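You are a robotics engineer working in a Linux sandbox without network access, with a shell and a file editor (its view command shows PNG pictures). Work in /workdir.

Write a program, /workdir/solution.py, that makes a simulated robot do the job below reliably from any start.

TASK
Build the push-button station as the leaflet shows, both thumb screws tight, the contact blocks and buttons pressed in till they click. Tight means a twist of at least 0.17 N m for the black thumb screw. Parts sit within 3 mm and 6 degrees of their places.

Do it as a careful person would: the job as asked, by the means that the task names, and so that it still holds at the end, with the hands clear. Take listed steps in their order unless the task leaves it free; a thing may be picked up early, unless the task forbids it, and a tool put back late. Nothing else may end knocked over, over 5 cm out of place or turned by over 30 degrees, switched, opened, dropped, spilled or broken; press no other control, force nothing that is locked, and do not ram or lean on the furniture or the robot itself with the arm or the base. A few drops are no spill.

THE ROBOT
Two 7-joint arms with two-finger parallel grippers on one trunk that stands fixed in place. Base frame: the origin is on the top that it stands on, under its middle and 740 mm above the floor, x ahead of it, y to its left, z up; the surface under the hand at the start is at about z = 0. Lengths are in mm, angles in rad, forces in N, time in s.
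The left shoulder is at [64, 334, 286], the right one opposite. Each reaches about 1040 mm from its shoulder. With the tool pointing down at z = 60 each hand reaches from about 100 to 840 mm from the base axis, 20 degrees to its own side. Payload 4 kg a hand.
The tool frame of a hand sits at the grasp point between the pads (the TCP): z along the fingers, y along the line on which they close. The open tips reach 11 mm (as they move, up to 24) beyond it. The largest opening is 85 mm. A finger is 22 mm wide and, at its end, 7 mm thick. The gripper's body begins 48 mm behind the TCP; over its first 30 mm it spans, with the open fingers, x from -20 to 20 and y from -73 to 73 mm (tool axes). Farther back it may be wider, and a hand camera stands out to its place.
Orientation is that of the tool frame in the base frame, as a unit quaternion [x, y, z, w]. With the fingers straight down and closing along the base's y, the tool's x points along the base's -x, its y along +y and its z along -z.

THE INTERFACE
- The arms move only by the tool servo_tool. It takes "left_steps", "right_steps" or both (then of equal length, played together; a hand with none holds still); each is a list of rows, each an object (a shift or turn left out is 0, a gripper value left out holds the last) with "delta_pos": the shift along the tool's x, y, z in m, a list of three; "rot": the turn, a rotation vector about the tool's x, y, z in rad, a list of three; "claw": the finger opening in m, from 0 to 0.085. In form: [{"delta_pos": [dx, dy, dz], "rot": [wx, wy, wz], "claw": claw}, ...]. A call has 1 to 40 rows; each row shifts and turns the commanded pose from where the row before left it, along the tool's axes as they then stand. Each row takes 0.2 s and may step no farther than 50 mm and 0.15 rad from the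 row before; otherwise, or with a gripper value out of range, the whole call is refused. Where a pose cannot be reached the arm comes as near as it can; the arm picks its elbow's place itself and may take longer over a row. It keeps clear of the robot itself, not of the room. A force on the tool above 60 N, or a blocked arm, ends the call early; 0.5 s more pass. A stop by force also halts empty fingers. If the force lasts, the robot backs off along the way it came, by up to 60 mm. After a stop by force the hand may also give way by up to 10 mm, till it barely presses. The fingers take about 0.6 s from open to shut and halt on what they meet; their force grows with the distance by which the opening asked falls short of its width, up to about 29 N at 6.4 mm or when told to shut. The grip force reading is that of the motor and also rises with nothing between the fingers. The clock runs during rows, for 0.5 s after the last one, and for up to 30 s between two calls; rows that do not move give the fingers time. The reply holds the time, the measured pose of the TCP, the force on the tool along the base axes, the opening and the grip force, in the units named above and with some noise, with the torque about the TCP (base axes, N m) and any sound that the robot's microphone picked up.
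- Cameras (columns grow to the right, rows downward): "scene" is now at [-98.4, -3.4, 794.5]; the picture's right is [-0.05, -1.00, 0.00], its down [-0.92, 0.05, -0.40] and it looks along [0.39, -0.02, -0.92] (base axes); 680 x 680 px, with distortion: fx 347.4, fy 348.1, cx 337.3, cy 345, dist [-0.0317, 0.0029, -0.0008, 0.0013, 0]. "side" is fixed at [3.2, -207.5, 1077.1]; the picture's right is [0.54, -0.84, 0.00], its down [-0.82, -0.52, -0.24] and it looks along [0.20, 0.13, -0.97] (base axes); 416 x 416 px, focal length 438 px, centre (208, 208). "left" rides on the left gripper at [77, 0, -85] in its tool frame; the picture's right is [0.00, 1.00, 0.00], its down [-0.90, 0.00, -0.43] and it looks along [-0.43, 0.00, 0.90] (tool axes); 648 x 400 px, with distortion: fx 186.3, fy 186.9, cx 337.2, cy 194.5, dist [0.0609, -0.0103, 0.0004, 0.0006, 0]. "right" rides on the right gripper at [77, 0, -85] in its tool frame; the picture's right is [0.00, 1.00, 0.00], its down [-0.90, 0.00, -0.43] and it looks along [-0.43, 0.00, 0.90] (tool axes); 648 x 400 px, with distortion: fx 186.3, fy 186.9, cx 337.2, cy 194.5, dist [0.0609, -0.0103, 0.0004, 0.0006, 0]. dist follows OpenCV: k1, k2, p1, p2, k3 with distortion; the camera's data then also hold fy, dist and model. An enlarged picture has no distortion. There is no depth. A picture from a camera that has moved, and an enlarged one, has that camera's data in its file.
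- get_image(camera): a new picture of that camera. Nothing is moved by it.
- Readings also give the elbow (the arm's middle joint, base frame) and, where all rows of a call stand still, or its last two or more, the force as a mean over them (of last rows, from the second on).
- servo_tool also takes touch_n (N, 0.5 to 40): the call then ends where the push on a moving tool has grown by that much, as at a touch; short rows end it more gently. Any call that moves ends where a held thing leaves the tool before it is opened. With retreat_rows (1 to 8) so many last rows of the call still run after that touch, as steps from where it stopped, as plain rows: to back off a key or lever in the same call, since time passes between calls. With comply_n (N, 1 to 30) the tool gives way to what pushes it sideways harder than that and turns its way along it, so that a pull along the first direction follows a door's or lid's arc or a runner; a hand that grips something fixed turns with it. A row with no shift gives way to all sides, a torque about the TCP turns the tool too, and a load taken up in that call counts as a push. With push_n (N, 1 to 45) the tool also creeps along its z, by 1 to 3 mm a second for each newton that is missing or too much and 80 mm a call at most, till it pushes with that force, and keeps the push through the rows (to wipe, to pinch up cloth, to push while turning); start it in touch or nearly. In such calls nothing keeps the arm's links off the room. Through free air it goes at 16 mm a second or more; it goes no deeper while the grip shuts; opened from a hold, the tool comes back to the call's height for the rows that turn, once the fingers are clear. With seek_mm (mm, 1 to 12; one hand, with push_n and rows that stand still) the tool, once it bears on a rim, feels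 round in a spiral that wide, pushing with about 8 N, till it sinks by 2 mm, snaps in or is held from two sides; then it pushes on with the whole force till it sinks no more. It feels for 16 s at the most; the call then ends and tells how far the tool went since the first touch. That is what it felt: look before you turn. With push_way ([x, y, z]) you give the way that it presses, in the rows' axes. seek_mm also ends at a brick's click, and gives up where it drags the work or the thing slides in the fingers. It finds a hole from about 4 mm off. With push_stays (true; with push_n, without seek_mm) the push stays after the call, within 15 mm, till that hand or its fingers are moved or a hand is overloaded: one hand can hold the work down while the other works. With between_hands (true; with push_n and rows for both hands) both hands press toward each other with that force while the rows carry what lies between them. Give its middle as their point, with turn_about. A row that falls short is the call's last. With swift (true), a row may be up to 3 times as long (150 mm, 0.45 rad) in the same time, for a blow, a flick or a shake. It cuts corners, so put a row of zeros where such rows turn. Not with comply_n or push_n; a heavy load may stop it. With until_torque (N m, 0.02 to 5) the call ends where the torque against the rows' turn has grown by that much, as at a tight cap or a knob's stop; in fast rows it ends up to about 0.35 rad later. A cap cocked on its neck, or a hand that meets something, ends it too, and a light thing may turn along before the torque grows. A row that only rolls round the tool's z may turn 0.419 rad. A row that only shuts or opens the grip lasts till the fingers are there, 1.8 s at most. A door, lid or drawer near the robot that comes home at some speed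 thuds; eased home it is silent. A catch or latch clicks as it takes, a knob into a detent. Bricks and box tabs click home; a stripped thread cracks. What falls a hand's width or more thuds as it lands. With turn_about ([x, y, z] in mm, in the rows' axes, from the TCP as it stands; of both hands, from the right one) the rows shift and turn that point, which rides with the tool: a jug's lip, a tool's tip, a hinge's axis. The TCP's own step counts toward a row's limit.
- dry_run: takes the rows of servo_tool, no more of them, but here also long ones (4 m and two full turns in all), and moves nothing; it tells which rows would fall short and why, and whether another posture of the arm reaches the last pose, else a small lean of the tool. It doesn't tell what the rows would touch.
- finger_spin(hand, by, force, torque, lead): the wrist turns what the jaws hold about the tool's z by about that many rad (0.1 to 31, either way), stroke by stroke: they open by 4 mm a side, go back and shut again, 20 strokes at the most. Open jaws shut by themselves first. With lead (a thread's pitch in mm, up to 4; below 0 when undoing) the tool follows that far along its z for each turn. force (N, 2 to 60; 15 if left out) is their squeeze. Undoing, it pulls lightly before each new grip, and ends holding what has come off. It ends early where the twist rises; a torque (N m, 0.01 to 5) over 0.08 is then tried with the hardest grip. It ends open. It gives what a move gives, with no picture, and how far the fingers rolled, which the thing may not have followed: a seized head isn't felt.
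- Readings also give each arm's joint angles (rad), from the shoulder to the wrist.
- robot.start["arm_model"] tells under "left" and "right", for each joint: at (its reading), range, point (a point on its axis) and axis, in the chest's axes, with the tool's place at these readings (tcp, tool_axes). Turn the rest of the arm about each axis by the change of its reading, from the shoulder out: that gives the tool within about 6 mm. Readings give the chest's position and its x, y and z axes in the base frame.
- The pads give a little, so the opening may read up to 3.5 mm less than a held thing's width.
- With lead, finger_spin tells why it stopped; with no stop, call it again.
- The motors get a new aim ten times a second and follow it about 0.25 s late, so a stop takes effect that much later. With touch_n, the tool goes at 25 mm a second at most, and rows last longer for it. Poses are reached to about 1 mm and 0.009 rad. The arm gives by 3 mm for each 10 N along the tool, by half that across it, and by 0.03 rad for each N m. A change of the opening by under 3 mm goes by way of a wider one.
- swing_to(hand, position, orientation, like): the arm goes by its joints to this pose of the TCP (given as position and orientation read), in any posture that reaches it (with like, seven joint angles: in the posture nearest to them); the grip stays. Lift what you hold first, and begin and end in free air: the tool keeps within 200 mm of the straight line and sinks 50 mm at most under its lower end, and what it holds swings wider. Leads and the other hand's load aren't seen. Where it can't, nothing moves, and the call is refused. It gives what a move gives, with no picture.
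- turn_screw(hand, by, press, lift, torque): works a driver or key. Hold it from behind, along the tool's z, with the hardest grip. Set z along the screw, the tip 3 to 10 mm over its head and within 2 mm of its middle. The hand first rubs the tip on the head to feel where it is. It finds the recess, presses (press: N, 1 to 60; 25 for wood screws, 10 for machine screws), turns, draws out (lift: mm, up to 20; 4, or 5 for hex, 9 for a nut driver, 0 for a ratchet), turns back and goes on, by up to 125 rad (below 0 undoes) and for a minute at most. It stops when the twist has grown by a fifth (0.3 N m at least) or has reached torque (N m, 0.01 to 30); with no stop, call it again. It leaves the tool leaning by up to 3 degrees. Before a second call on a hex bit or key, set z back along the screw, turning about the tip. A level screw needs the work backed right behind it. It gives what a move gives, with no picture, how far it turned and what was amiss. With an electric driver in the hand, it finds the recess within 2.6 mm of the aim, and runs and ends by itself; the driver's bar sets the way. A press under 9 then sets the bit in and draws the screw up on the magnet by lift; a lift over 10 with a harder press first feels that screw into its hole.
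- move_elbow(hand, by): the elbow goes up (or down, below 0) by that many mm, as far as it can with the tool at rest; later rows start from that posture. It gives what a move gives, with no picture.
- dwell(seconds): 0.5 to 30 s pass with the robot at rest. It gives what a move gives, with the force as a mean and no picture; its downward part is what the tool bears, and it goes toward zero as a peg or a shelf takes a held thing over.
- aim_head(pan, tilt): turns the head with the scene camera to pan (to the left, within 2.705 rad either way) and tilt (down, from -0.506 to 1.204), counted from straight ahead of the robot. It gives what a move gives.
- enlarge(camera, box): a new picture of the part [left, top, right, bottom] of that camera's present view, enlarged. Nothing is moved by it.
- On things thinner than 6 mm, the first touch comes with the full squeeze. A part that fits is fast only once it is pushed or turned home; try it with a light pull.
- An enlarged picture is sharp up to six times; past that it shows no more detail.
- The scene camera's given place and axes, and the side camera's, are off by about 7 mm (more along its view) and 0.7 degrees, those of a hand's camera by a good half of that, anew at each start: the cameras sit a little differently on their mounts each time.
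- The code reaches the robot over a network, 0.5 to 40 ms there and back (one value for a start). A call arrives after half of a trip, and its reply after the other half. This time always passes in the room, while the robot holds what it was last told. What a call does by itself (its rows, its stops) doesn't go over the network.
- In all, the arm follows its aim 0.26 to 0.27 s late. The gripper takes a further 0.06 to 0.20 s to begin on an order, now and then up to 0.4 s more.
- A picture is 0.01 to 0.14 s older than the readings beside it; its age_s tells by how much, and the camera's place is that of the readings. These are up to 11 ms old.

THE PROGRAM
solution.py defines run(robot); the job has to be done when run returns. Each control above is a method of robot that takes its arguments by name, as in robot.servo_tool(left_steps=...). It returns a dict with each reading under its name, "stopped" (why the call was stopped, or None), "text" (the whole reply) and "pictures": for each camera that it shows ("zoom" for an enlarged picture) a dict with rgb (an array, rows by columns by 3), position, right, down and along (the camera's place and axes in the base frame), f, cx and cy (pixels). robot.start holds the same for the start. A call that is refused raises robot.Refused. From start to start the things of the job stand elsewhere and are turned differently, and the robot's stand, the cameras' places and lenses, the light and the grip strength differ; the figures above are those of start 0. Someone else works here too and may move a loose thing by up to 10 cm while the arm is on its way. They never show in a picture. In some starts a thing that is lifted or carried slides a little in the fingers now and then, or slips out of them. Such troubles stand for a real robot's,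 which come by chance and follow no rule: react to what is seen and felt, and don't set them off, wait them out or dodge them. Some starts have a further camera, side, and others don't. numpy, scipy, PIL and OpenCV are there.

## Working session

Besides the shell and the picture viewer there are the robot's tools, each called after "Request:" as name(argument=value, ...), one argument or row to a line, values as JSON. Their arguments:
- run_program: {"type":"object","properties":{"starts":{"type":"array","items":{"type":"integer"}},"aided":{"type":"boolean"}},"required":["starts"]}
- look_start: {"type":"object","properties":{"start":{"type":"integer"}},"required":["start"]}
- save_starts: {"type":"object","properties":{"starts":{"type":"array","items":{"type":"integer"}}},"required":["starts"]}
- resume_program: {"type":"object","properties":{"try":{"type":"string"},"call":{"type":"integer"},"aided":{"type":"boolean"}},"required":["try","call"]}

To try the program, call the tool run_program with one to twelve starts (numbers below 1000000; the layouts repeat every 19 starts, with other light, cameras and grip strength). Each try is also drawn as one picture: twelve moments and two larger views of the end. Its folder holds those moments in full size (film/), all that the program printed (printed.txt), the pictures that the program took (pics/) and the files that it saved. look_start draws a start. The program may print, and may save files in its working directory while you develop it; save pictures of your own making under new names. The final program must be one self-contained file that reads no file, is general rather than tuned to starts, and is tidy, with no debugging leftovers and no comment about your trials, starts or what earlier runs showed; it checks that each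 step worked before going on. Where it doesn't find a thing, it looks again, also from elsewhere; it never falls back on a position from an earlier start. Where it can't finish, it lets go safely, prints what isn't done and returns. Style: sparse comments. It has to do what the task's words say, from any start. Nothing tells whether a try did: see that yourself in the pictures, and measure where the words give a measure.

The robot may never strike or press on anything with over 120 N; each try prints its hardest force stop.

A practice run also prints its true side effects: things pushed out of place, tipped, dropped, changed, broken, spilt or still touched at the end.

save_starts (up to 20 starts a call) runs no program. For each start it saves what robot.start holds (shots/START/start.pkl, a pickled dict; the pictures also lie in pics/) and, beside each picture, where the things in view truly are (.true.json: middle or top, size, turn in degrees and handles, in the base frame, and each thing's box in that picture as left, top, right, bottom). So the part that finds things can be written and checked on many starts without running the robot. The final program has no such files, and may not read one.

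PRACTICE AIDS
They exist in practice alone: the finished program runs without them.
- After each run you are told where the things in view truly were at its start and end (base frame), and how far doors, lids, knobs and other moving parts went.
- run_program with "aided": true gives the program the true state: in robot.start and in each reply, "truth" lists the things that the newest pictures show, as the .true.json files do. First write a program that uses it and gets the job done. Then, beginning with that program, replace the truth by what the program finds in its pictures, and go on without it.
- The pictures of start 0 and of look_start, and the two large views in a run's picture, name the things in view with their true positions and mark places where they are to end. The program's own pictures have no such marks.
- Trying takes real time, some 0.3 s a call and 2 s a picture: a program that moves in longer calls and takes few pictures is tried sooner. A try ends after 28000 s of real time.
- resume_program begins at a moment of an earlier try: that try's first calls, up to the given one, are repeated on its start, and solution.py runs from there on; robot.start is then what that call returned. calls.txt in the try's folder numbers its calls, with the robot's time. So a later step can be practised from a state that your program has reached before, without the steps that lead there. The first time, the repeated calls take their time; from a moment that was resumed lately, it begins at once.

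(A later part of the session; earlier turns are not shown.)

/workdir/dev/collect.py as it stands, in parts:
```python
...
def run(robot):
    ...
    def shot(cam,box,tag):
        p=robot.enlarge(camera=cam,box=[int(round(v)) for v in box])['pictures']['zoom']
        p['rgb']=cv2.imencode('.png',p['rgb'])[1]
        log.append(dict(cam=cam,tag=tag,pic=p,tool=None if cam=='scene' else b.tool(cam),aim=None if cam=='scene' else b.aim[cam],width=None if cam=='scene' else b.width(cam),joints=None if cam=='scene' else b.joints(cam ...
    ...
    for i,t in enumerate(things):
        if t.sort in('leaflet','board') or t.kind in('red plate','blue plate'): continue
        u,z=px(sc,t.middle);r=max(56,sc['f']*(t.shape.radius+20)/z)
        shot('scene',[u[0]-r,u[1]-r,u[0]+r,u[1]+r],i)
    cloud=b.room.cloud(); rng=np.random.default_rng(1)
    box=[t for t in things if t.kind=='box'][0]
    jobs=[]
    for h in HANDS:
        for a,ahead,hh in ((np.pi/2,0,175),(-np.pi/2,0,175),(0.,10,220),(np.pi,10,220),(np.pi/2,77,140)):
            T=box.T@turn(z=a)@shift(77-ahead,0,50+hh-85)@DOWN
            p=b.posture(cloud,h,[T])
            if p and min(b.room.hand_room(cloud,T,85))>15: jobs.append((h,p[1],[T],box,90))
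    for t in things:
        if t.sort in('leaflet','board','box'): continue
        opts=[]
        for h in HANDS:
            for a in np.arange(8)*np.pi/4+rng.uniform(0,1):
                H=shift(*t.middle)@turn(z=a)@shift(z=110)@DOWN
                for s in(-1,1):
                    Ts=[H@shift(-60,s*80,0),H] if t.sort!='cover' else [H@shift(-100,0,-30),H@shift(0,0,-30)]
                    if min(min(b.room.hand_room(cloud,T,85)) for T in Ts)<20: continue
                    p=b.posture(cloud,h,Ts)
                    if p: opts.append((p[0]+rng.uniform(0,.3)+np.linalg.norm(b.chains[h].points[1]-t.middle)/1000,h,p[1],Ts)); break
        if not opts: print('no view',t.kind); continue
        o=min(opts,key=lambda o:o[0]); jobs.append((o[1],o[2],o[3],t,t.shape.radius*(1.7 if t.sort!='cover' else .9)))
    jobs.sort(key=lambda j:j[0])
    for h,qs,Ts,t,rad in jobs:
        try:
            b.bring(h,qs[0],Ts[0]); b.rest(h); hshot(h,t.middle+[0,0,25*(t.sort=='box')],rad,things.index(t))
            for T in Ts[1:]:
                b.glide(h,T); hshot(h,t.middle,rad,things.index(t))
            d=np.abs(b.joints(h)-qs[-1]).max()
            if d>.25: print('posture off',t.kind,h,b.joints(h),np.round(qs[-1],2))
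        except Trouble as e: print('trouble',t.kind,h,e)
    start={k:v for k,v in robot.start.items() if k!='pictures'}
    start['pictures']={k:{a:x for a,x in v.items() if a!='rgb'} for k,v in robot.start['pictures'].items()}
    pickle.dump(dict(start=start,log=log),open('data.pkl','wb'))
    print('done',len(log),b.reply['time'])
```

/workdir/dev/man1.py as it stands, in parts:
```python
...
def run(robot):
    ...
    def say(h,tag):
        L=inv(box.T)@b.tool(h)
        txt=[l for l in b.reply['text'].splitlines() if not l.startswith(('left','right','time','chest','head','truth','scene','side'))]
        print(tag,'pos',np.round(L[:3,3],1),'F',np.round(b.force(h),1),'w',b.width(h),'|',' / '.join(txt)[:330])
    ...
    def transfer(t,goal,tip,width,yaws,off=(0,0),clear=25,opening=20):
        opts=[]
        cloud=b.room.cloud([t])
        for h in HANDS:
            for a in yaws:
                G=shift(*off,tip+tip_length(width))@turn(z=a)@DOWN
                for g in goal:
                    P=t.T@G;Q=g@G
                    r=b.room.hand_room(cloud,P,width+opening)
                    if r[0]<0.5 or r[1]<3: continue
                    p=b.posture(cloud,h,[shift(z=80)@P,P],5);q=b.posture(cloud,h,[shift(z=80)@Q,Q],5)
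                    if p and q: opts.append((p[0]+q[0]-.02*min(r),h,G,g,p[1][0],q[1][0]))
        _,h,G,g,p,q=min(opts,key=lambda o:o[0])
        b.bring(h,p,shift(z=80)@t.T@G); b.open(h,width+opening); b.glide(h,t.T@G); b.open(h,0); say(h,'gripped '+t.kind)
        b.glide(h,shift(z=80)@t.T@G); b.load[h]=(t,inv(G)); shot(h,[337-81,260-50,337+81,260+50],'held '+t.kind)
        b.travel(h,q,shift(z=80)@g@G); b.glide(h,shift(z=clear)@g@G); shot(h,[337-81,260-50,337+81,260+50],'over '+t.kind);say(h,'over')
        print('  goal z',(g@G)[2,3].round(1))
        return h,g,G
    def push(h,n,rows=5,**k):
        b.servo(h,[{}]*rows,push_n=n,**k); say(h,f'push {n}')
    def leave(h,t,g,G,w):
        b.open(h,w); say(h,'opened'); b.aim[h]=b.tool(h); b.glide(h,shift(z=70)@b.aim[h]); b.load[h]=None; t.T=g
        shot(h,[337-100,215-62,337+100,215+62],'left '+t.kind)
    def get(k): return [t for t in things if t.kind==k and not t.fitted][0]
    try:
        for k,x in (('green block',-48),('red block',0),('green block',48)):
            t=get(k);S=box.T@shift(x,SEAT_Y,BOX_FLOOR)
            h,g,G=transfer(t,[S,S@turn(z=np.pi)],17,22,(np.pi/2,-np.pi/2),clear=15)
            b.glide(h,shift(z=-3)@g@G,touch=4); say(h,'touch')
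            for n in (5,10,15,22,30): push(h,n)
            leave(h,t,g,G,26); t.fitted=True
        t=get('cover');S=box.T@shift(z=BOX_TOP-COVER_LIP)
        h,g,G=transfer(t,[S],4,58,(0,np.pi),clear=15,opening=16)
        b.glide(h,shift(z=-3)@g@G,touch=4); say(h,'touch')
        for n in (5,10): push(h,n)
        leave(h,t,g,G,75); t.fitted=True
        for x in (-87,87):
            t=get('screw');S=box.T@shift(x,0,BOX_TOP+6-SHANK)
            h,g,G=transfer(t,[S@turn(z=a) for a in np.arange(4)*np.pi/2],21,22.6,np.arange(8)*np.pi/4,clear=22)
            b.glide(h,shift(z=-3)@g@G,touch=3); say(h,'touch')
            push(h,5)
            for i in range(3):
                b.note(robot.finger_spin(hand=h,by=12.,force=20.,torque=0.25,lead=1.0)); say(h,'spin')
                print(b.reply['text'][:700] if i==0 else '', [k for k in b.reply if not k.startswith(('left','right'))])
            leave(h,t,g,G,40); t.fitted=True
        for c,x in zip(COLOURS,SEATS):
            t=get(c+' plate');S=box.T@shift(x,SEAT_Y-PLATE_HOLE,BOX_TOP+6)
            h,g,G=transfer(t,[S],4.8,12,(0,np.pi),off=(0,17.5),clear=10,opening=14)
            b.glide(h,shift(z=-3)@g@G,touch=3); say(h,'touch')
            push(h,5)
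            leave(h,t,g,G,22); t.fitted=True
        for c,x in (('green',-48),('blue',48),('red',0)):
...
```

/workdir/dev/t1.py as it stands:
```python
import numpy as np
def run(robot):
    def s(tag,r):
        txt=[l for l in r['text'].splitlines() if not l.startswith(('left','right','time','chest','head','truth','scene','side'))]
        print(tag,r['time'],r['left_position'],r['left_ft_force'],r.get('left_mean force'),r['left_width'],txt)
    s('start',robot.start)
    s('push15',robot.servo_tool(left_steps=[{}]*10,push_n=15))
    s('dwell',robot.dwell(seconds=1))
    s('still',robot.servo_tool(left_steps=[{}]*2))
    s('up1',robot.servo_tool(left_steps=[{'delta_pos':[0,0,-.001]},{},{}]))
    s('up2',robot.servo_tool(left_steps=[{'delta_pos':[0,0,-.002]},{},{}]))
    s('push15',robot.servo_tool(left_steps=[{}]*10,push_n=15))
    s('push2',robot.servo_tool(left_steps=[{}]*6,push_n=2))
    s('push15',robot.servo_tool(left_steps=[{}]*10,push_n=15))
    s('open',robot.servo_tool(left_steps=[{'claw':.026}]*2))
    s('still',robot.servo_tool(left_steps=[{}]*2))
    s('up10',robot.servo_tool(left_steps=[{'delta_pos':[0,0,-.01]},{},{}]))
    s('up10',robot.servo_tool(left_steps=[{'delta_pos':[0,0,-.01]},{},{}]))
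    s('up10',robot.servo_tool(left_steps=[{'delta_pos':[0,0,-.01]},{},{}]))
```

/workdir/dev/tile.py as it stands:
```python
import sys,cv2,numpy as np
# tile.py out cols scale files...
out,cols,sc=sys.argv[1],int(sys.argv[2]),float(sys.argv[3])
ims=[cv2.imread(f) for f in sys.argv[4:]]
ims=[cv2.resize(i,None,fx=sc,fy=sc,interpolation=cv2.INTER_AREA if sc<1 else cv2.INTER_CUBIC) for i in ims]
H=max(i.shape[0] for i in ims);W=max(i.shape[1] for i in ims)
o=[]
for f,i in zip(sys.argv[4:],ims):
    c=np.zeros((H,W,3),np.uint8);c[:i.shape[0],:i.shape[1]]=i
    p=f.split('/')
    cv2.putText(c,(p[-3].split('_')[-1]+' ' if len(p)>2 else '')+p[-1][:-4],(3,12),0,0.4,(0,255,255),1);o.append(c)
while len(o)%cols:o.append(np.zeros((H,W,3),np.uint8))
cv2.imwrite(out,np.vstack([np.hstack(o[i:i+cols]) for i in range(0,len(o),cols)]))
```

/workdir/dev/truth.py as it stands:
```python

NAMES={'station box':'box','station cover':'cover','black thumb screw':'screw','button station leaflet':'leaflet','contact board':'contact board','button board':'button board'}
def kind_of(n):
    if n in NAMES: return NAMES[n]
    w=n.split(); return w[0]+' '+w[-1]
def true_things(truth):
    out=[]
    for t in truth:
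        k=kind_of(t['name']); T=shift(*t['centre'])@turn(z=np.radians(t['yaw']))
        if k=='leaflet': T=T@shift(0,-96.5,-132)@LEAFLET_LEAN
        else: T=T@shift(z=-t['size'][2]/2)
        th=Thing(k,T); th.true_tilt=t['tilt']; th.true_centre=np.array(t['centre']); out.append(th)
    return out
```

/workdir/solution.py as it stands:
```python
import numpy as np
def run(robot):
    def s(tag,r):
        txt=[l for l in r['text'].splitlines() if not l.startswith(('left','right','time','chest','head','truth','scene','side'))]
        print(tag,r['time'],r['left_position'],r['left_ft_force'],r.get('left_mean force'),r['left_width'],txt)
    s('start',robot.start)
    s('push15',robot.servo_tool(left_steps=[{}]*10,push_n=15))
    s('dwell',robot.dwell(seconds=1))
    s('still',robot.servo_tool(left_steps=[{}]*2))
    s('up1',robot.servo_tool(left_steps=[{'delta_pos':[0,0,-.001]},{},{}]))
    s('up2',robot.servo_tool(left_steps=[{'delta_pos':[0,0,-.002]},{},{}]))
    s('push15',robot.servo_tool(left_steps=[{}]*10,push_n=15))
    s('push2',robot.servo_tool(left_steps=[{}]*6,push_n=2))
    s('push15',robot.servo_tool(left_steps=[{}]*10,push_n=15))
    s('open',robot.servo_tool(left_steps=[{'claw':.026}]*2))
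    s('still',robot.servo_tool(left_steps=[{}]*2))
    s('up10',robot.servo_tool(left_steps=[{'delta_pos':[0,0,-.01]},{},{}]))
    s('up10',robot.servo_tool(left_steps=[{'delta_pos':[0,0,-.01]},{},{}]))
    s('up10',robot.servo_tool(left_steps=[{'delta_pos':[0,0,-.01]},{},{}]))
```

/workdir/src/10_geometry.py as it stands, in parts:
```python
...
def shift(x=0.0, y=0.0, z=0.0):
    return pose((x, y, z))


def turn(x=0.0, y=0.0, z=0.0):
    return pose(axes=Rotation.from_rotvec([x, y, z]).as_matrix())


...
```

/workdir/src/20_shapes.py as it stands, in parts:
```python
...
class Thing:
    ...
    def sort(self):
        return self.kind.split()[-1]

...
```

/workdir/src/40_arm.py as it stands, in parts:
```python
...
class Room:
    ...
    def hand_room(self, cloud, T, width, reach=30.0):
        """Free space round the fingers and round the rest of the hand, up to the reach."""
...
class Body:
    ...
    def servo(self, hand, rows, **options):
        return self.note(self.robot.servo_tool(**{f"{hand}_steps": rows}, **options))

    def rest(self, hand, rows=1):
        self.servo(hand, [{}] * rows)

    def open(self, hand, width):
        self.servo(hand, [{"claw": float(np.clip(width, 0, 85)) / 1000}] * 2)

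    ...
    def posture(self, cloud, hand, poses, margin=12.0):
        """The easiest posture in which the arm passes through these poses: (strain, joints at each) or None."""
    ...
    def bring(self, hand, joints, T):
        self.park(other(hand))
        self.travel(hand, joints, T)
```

Request:
resume_program(
  try="010_start0",
  call=33,
)

```text
start 0: the program ran to its end; ended at 83 s after 13 calls; force stops 0; side effects: none; picture: runs/012_start0/film.png
truly, at the start (base frame, mm): station box middle [361.0, -79.0, 25.0], turned 95.0 degrees; station cover middle [156.0, 236.0, 7.0], turned -95.0 degrees; green legend plate middle [254.0, -321.0, 22.0], turned -89.0 degrees; red legend plate middle [255.0, -389.0, 22.0], turned -89.0 degrees; blue legend plate middle [253.0, -253.0, 22.0], turned -89.0 degrees; green contact block middle [220.0, 126.0, 27.0], turned -165.0 degrees; red contact block middle [197.0, -100.0, 17.0], turned 75.0 degrees; green contact block middle [437.0, 70.0, 17.0], turned -1.0 degrees; black thumb screw middle [222.0, 313.0, 26.0], turned 139.0 degrees; black thumb screw middle [233.0, 75.0, 16.0], turned 99.0 degrees; green push button middle [150.0, -216.0, 17.0], turned -134.0 degrees; red push button middle [400.0, -421.0, 35.0], turned -84.0 degrees; blue push button middle [314.0, -373.0, 27.0], turned -135.0 degrees; button station leaflet middle [584.0, 15.0, 133.0], turned -84.0 degrees; button board middle [307.0, -320.0, 16.0], turned -89.0 degrees; contact board middle [319.0, 200.0, 13.0], turned -90.0 degrees
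truly, at the end (base frame, mm): station box middle [361.0, -79.0, 25.0], turned 95.0 degrees; station cover middle [156.0, 236.0, 7.0], turned -95.0 degrees; green legend plate middle [254.0, -321.0, 22.0], turned -89.0 degrees; red legend plate middle [255.0, -389.0, 22.0], turned -89.0 degrees; blue legend plate middle [253.0, -253.0, 22.0], turned -89.0 degrees; green contact block middle [371.0, -126.0, 25.0], turned 95.0 degrees; red contact block middle [366.0, -78.0, 25.0], turned 95.0 degrees; green contact block middle [437.0, 70.0, 17.0], turned -1.0 degrees; black thumb screw middle [222.0, 313.0, 26.0], turned 139.0 degrees; black thumb screw middle [233.0, 75.0, 16.0], turned 99.0 degrees; green push button middle [150.0, -216.0, 17.0], turned -134.0 degrees; red push button middle [400.0, -421.0, 35.0], turned -84.0 degrees; blue push button middle [314.0, -373.0, 27.0], turned -135.0 degrees; button station leaflet middle [584.0, 15.0, 133.0], turned -84.0 degrees; button board middle [307.0, -320.0, 16.0], turned -89.0 degrees; contact board middle [319.0, 200.0, 13.0], turned -90.0 degrees
start 63.4 [366.0, -78.5, 55.6] [-1.4, 0.5, 0.4] None 22.1 ["stopped in row 1 (left hand): the force on the tool changed by as much as was asked; the commanded pose now lies on the row's line, as far along as the tool got"]
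push15 65.9 [365.3, -78.5, 50.0] [-6.2, 3.4, 15.1] [-5.13, 2.76, 12.25] 22.1 ['heard: snap']
dwell 67.4 [365.3, -78.5, 50.0] [-5.7, 3.2, 16.3] [-6.0, 3.48, 15.49] 22.1 []
still 68.3 [365.3, -78.5, 50.0] [-5.7, 3.9, 15.0] [-6.22, 3.63, 15.59] 22.1 []
up1 69.4 [365.4, -78.5, 50.0] [-3.6, 2.7, 10.8] [-4.66, 2.19, 11.56] 22.1 []
up2 70.6 [365.4, -78.5, 50.0] [-4.7, 0.8, 10.5] [-3.87, 1.8, 9.81] 22.1 []
push15 73.1 [365.4, -78.5, 50.0] [-6.0, 3.0, 15.7] [-4.96, 2.86, 14.51] 22.1 []
push2 74.8 [365.4, -78.5, 50.0] [-2.8, -1.7, 2.4] [-2.7, -0.45, 3.23] 22.1 []
push15 77.3 [365.4, -78.5, 50.0] [-4.5, 3.3, 14.7] [-5.04, 2.52, 13.94] 22.1 []
open 79.1 [365.4, -78.5, 50.0] [0.2, -0.2, 0.5] [-0.28, 0.01, 0.03] 26.2 []
still 80.0 [365.4, -78.5, 50.0] [0.6, -0.4, 0.1] [0.15, 0.06, 0.23] 26.2 []
up10 81.2 [366.5, -77.6, 52.0] [0.7, -0.3, -0.4] [0.0, 0.04, 0.0] 26.2 []
up10 82.3 [366.0, -77.5, 61.4] [0.4, 0.7, -0.3] [0.18, -0.35, 0.28] 26.2 []
up10 83.4 [365.6, -77.8, 71.7] [-0.2, 0.1, -0.1] [0.02, 0.14, 0.67] 26.2 []
```

```bash
cd /workdir && python3 - <<'EOF'
s=open('dev/man1.py').read()
s=s.replace("b.open(h,w); say(h,'opened');","b.servo(h,[{}]*7,push_n=1) if t.sort!='screw' else 0; b.open(h,w); say(h,'opened');")
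s=s.replace("shift(x,SEAT_Y,BOX_FLOOR)","shift(x,SEAT_Y,8)")
s=s.replace("for n in (5,10,15,22,30): push(h,n)\n            leave(h,t,g,G,26)","for n in (10,20): push(h,n)\n            leave(h,t,g,G,26)")
s=s.replace("for n in (5,10,15,22,30): push(h,n)","for n in (5,10,15,22): push(h,n)")
s=s.replace("[337-81,260-50,337+81,260+50]","[337-97,222-60,337+97,222+60]").replace("[:330]","[:(30 if tag=='touch' else 400)]")
s=s.replace("print(b.reply['text'][:700] if i==0 else '', [k for k in b.reply if not k.startswith(('left','right'))])","pass")
open('dev/man1.py','w').write(s)
EOF
cat src/10* src/20* src/40* dev/truth.py dev/man1.py > solution.py
```

```text
(no output)
```

Request:
run_program(
  starts=[0],
  aided=true,
)

```text
start 0: the program ran to its end; ended at 521 s after 120 calls; force stops 0; side effects: none; picture: runs/013_start0/film.png
truly, at the start (base frame, mm): station box middle [361.0, -79.0, 25.0], turned 95.0 degrees; station cover middle [156.0, 236.0, 7.0], turned -95.0 degrees; green legend plate middle [254.0, -321.0, 22.0], turned -89.0 degrees; red legend plate middle [255.0, -389.0, 22.0], turned -89.0 degrees; blue legend plate middle [253.0, -253.0, 22.0], turned -89.0 degrees; green contact block middle [220.0, 126.0, 27.0], turned -165.0 degrees; red contact block middle [197.0, -100.0, 17.0], turned 75.0 degrees; green contact block middle [437.0, 70.0, 17.0], turned -1.0 degrees; black thumb screw middle [222.0, 313.0, 26.0], turned 139.0 degrees; black thumb screw middle [233.0, 75.0, 16.0], turned 99.0 degrees; green push button middle [150.0, -216.0, 17.0], turned -134.0 degrees; red push button middle [400.0, -421.0, 35.0], turned -84.0 degrees; blue push button middle [314.0, -373.0, 27.0], turned -135.0 degrees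; button station leaflet middle [584.0, 15.0, 133.0], turned -84.0 degrees; button board middle [307.0, -320.0, 16.0], turned -89.0 degrees; contact board middle [319.0, 200.0, 13.0], turned -90.0 degrees
truly, at the end (base frame, mm): station box middle [361.0, -79.0, 25.0], turned 94.0 degrees; station cover middle [362.0, -79.0, 53.0], turned 94.0 degrees; green legend plate middle [364.0, -127.0, 63.0], turned 94.0 degrees; red legend plate middle [255.0, -389.0, 22.0], turned -89.0 degrees; blue legend plate middle [253.0, -253.0, 22.0], turned -89.0 degrees; green contact block middle [370.0, -127.0, 26.0], turned 94.0 degrees; red contact block middle [366.0, -79.0, 25.0], turned 94.0 degrees; green contact block middle [446.0, 4.0, 17.0], turned 0.0 degrees; black thumb screw middle [367.0, -166.0, 60.0], turned -164.0 degrees; black thumb screw middle [355.0, 8.0, 61.0], turned 179.0 degrees; green push button middle [150.0, -216.0, 17.0], turned -134.0 degrees; red push button middle [400.0, -421.0, 35.0], turned -84.0 degrees; blue push button middle [314.0, -373.0, 27.0], turned -135.0 degrees; button board middle [307.0, -320.0, 16.0], turned -89.0 degrees; button station leaflet middle [584.0, 15.0, 133.0], turned -84.0 degrees; contact board middle [319.0, 200.0, 13.0], turned -90.0 degrees
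 19.5] w 0.0 | 
opened pos [44.2 -3.9 33.6] F [-0.2 -3.2  3.8] w 26.7 | 
gripped cover pos [331.4 176.1  22.6] F [-0.2 -0.2  0.3] w 58.1 | 
over pos [ 0.1  0.6 80.3] F [ 0.6  0.5 -1.9] w 58.1 | 
  goal z 67.3
touch pos [ 0.3  0.1 70.5] F [-0.3 -1.  -1.9] w 58.1 | stopped in row 1 (right hand):
push 5 pos [ 0.4 -0.3 68.2] F [ 1.3 -0.9  1.4] w 58.1 | 
push 10 pos [ 0.4 -0.2 68.2] F [ 0.6 -1.9  7.2] w 58.1 | 
opened pos [ 0.2 -0.  67.4] F [-0.4  0.   0.2] w 75.0 | 
gripped screw pos [402.2 106.7  55.9] F [ 0.1  0.1 -0. ] w 23.2 | 
over pos [-87.    0.8 105.8] F [-0.4  0.3  1. ] w 23.2 | 
  goal z 85.1
touch pos [-86.2  -0.3  94.5] F [-0.2  1.3  0.7] w 22.8 | stopped in row 1 (right hand):
push 5 pos [-86.2  -0.3  94.5] F [-0.6 -0.2  4.8] w 22.8 | 
spin pos [-87.4  -0.3  92.4] F [ 0.3 -0.1 -0.3] w 34.9 | fingers rolled: 12.008 / strokes: 6
spin pos [-88.    0.9  91.7] F [ 0.1 -0.1  0.2] w 34.3 | fingers rolled: 12.008 / strokes: 5
spin pos [-88.4   1.4  90.3] F [0.1 0.1 0.2] w 34.3 | fingers rolled: 12.008 / strokes: 5
opened pos [-88.4   1.4  90.3] F [ 0.2 -0.1  0.1] w 40.2 | 
gripped screw pos [163.9 114.5  44.2] F [ 0.   0.1 -0.2] w 22.9 | 
over pos [ 87.9  -1.3 107.2] F [-1.  0.  0.] w 22.9 | 
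  goal z 85.1
touch pos [ 87.3  -1.  101.4] F [-1.5 -0.7  0.3] w 22.9 | stopped in row 1 (left hand): 
push 5 pos [ 86.8  -1.  100.9] F [-1.3 -0.7  4.1] w 22.9 | 
spin pos [86.8 -1.  94.7] F [ 0.   0.2 -0.3] w 34.3 | fingers rolled: 12.008 / strokes: 5
spin pos [86.7 -1.4 92.7] F [ 0.3 -0.2  0.1] w 34.3 | fingers rolled: 12.008 / strokes: 5
spin pos [87.2 -2.1 90.8] F [-0.1  0.2 -0.2] w 34.3 | fingers rolled: 12.008 / strokes: 5
opened pos [87.2 -2.1 90.8] F [ 0.1 -0.1  0. ] w 40.5 | 
gripped green plate pos [-232.5  111.1   46.5] F [-0.2  0.3  0.4] w 11.9 | 
over pos [-47.3  19.4  93.8] F [ 0.5 -0.5  0.2] w 11.9 | 
  goal z 85.1
touch pos [-48.5  19.5  88.3] F [-0.8 -1.  -0.5] w 11.9 | stopped in row 1 (left hand): 
push 5 pos [-48.4  19.4  87.1] F [-0.8  0.7  4.1] w 11.9 | 
opened pos [-48.2  19.7  86.7] F [-0.8 -0.8  2.4] w 22.2 | 
Traceback (most recent call last):
  File "solution.py", line 700, in run
    h,g,G=transfer(t,[S],4.8,12,(0,np.pi),off=(0,17.5),clear=10,opening=14)
          ~~~~~~~~^^^^^^^^^^^^^^^^^^^^^^^^^^^^^^^^^^^^^^^^^^^^^^^^^^^^^^^^^
  File "solution.py", line 665, in transfer
    _,h,G,g,p,q=min(opts,key=lambda o:o[0])
                ~~~^^^^^^^^^^^^^^^^^^^^^^^^
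ValueError: min() iterable argument is empty
ERR min() iterable argument is empty
```

```bash
cd /workdir; head -32 runs/013_start0/printed.txt | cut -c1-150; python3 dev/tile.py v/a.png 4 0.6 runs/013_start0/pics/*zoom.png
```

```text
gripped green block pos [215.3 123.4  49.6] F [-0.3  0.   0.3] w 21.9 | 
over pos [-49.3  -6.   64.1] F [ 0.6 -0.8 -0.2] w 21.9 | 
  goal z 49.1
touch pos [-49.1  -5.7  53.5] F [0.2 1.5 0.9] w 21.9 | stopped in row 1 (right hand):
push 10 pos [-49.   -5.5  53.1] F [-2.1  0.6  8.8] w 21.9 | 
push 20 pos [-48.3  -5.1  52.2] F [-5.6  0.9 18.2] w 21.9 | 
opened pos [-49.5  -6.5  52.9] F [-0.5  1.9  0.6] w 25.9 | 
gripped red block pos [ -6.  166.   42.1] F [-0.2 -0.2  0.3] w 22.3 | 
over pos [ 0.  -5.7 63.7] F [-0.3 -0.9 -0.6] w 22.3 | 
  goal z 49.1
touch pos [ 0.6 -5.4 56. ] F [-1.3  0.7 -0.1] w 22.3 | stopped in row 1 (left hand): 
push 10 pos [-0.5 -4.6 55. ] F [-3.4  1.   7.6] w 22.3 | 
push 20 pos [-0.5 -4.3 49.5] F [-6.3  3.4 15.3] w 22.3 | heard: snap
opened pos [-0.5 -4.3 49.5] F [-0.1  0.1  0.1] w 26.2 | 
gripped green block pos [142.  -88.4  40.6] F [-0.  -0.1 -0.1] w 0.0 | 
over pos [47.4 -4.2 62.7] F [0.9 0.  0.6] w 0.0 | 
  goal z 49.1
touch pos [46.4 -4.  44.9] F [0.1 0.1 0.6] w 0.0 | 
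push 10 pos [46.6 -3.8 31.9] F [-0.9 -1.   5.3] w 0.0 | 
push 20 pos [46.6 -3.8 31.9] F [-3.7 -3.7 19.5] w 0.0 | 
opened pos [44.2 -3.9 33.6] F [-0.2 -3.2  3.8] w 26.7 | 
gripped cover pos [331.4 176.1  22.6] F [-0.2 -0.2  0.3] w 58.1 | 
over pos [ 0.1  0.6 80.3] F [ 0.6  0.5 -1.9] w 58.1 | 
  goal z 67.3
touch pos [ 0.3  0.1 70.5] F [-0.3 -1.  -1.9] w 58.1 | stopped in row 1 (right hand):
push 5 pos [ 0.4 -0.3 68.2] F [ 1.3 -0.9  1.4] w 58.1 | 
push 10 pos [ 0.4 -0.2 68.2] F [ 0.6 -1.9  7.2] w 58.1 | 
opened pos [ 0.2 -0.  67.4] F [-0.4  0.   0.2] w 75.0 | 
gripped screw pos [402.2 106.7  55.9] F [ 0.1  0.1 -0. ] w 23.2 | 
over pos [-87.    0.8 105.8] F [-0.4  0.3  1. ] w 23.2 | 
  goal z 85.1
touch pos [-86.2  -0.3  94.5] F [-0.2  1.3  0.7] w 22.8 | stopped in row 1 (right hand):
```

View /workdir/v/a.png

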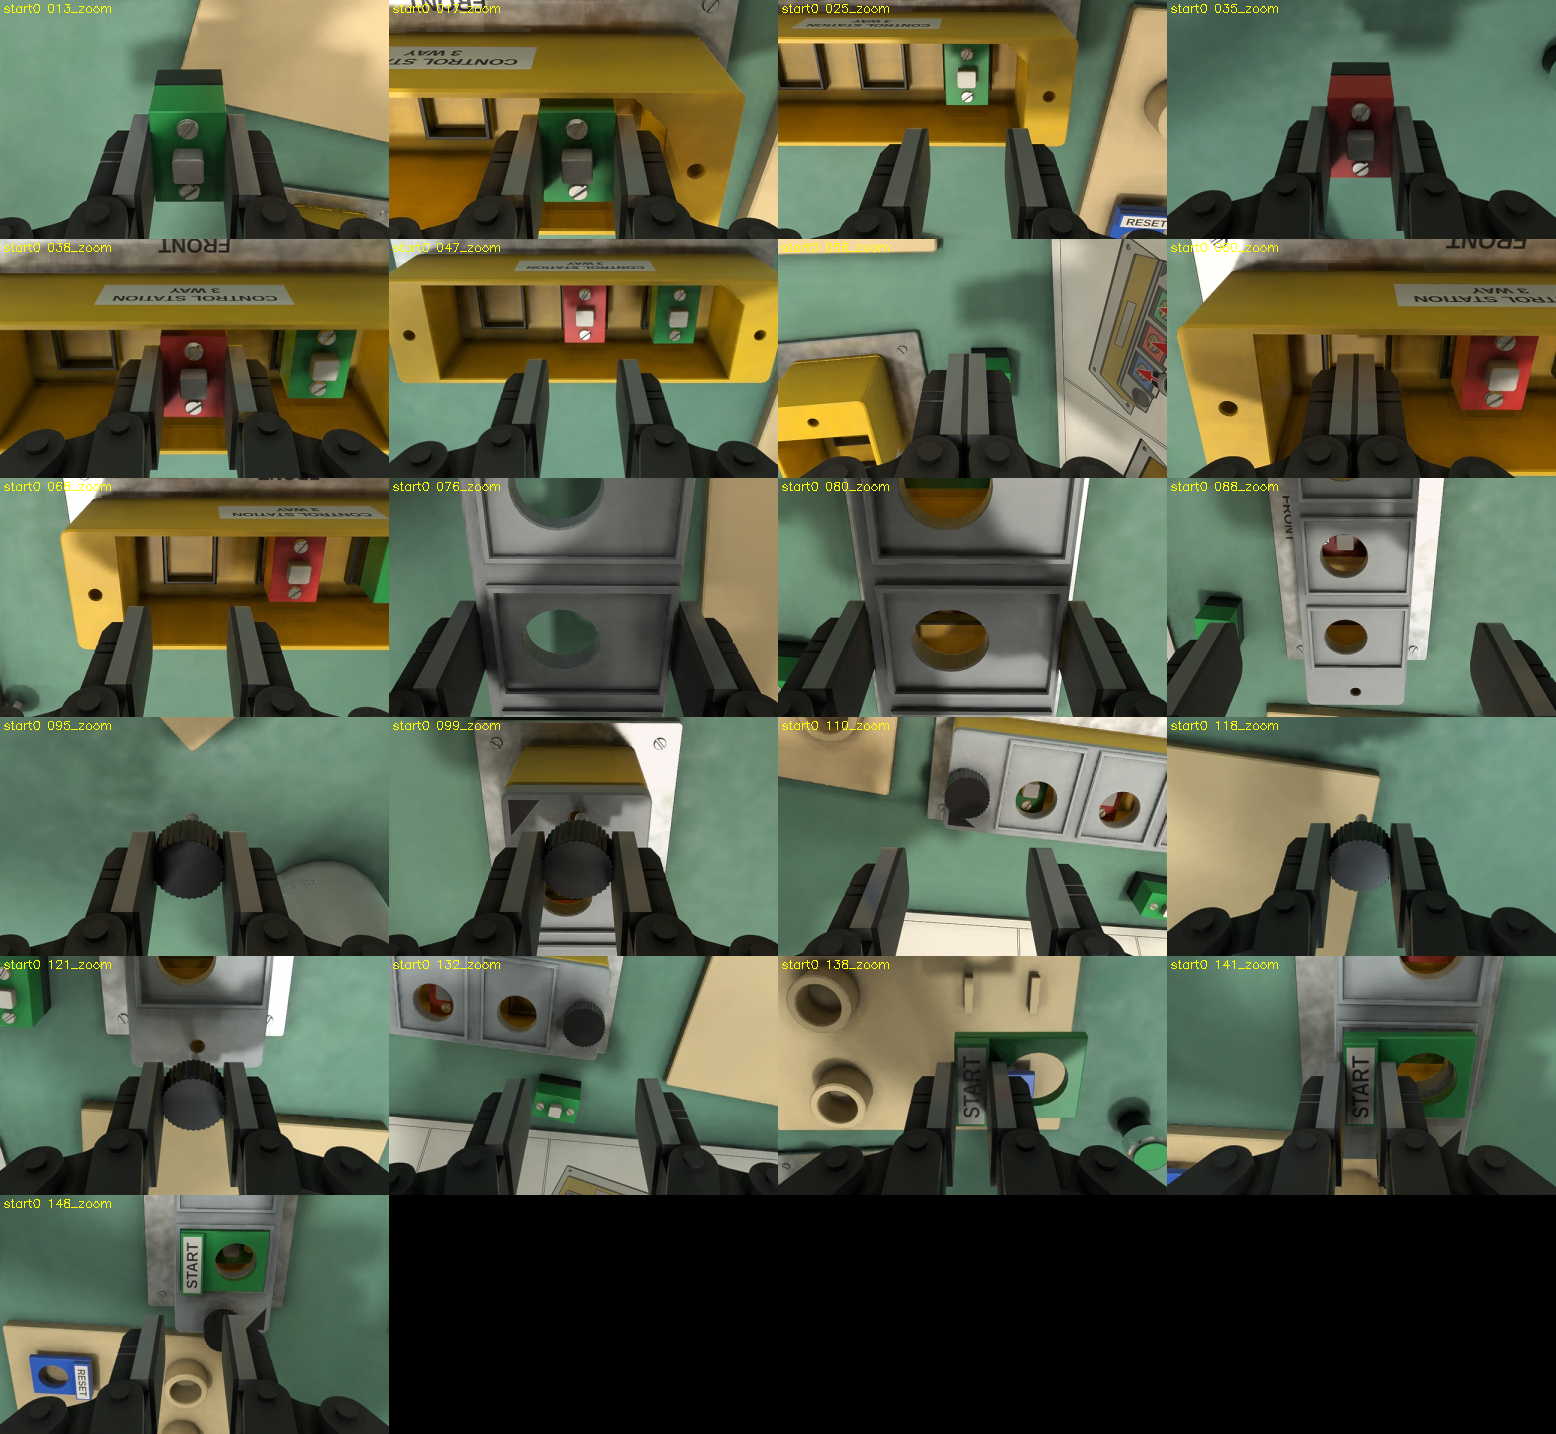

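```bash
cd /workdir && ls -l --time-style=full-iso runs/009_start0/{solution.py,film.png,data.pkl} runs/010_start0/{solution.py,film.png} runs/012_start0/{solution.py,film.png} runs/013_start0/{solution.py,film.png,data.pkl} dev/man1.py dev/t1.py | awk '{print $7,$9}'; ls -l --time-style=full-iso runs/013_start0/pics/*zoom.png | awk '{print $7,$9}'; grep -n "finger_spin" -B1 runs/013_start0/calls.txt; nproc; uptime
```

```text
15:56:37.712328976 dev/man1.py
15:54:42.453442337 dev/t1.py
15:47:31.245427476 runs/009_start0/data.pkl
00:00:00.000000000 runs/009_start0/film.png
15:44:15.825025671 runs/009_start0/solution.py
00:00:00.000000000 runs/010_start0/film.png
15:49:55.806476876 runs/010_start0/solution.py
00:00:00.000000000 runs/012_start0/film.png
15:54:59.076843885 runs/012_start0/solution.py
16:12:26.337479003 runs/013_start0/data.pkl
00:00:00.000000000 runs/013_start0/film.png
15:56:54.258757496 runs/013_start0/solution.py
00:00:00.000000000 runs/013_start0/pics/013_zoom.png
00:00:00.000000000 runs/013_start0/pics/017_zoom.png
00:00:00.000000000 runs/013_start0/pics/025_zoom.png
00:00:00.000000000 runs/013_start0/pics/035_zoom.png
00:00:00.000000000 runs/013_start0/pics/038_zoom.png
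00:00:00.000000000 runs/013_start0/pics/047_zoom.png
00:00:00.000000000 runs/013_start0/pics/056_zoom.png
00:00:00.000000000 runs/013_start0/pics/060_zoom.png
00:00:00.000000000 runs/013_start0/pics/068_zoom.png
00:00:00.000000000 runs/013_start0/pics/076_zoom.png
00:00:00.000000000 runs/013_start0/pics/080_zoom.png
00:00:00.000000000 runs/013_start0/pics/088_zoom.png
00:00:00.000000000 runs/013_start0/pics/095_zoom.png
00:00:00.000000000 runs/013_start0/pics/099_zoom.png
00:00:00.000000000 runs/013_start0/pics/110_zoom.png
00:00:00.000000000 runs/013_start0/pics/118_zoom.png
00:00:00.000000000 runs/013_start0/pics/121_zoom.png
00:00:00.000000000 runs/013_start0/pics/132_zoom.png
00:00:00.000000000 runs/013_start0/pics/138_zoom.png
00:00:00.000000000 runs/013_start0/pics/141_zoom.png
00:00:00.000000000 runs/013_start0/pics/148_zoom.png
81-81 141.1 s servo_tool
82:82 198.1 s finger_spin
83:83 246.2 s finger_spin
84:84 303.0 s finger_spin
--
99-99 330.9 s servo_tool
100:100 378.4 s finger_spin
101:101 434.9 s finger_spin
102:102 491.6 s finger_spin
2
 16:13:16 up 56 min,  0 users,  load average: 0.00, 0.00, 0.00
```

```bash
cd /workdir && python3 - <<'EOF'
s=open('dev/collect.py').read()
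s=s.replace("""                    Ts=[H@shift(-60,s*80,0),H] if t.sort!='cover' else [H@shift(-100,0,-30),H@shift(0,0,-30)]
""","""                    Ts=[H@shift(-60,s*80,0),H] if t.sort!='cover' else [H@shift(-60,s*70,-30),H@shift(-30,-s*40,-30)]
                    if s==1 and a>np.pi and t.sort!='cover': Ts=[H@shift(-90,0,0),H]
""")
s=s.replace("for s in(-1,1):","for s in(-1,1,.3):")
s=s.replace("if t.sort in('leaflet','board','box'): continue\n        opts=[]","if t.sort in('leaflet','board','box') or (t.sort=='plate' and t.kind!=skip): continue\n        opts=[]")
s=s.replace("jobs=[]\n","jobs=[]; skip=COLOURS[int(box.T[0,3])%3]+' plate'\n")
s=s.replace("(0.,10,220),(np.pi,10,220),(np.pi/2,77,140)","(0.,10,220),(np.pi,10,220)")
s=s.replace("    jobs.sort(key=lambda j:j[0])\n","""    for h,sg in zip(HANDS,(1,-1)):
        opts=[]
        for a in np.arange(8)*np.pi/4:
            T=shift(290,sg*420,230)@turn(z=a)@DOWN
            p=b.posture(cloud,h,[T])
            if p and min(b.room.hand_room(cloud,T,85))>20: opts.append((p[0]-2*(T[:3,0]@[1,0,0]),p[1],T))
        if opts: o=min(opts,key=lambda o:o[0]); jobs.append((h,o[1],[o[2]],None,0))
    jobs.sort(key=lambda j:j[0])
""")
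s=s.replace("b.bring(h,qs[0],Ts[0]); b.rest(h); hshot","b.bring(h,qs[0],Ts[0]); b.rest(h)\n            if t is None: shot(h,[0,0,648,400],'wide'); shot(h,[160,40,500,250],'wide'); continue\n            hshot")
s=s.replace("print('trouble',t.kind,h,e)","print('trouble',t and t.kind,h,e)")
open('dev/collect.py','w').write(s)
EOF
cat src/10* src/20* src/40* dev/truth.py dev/collect.py > solution.py; python3 -m py_compile solution.py
```

```text
(no output)
```

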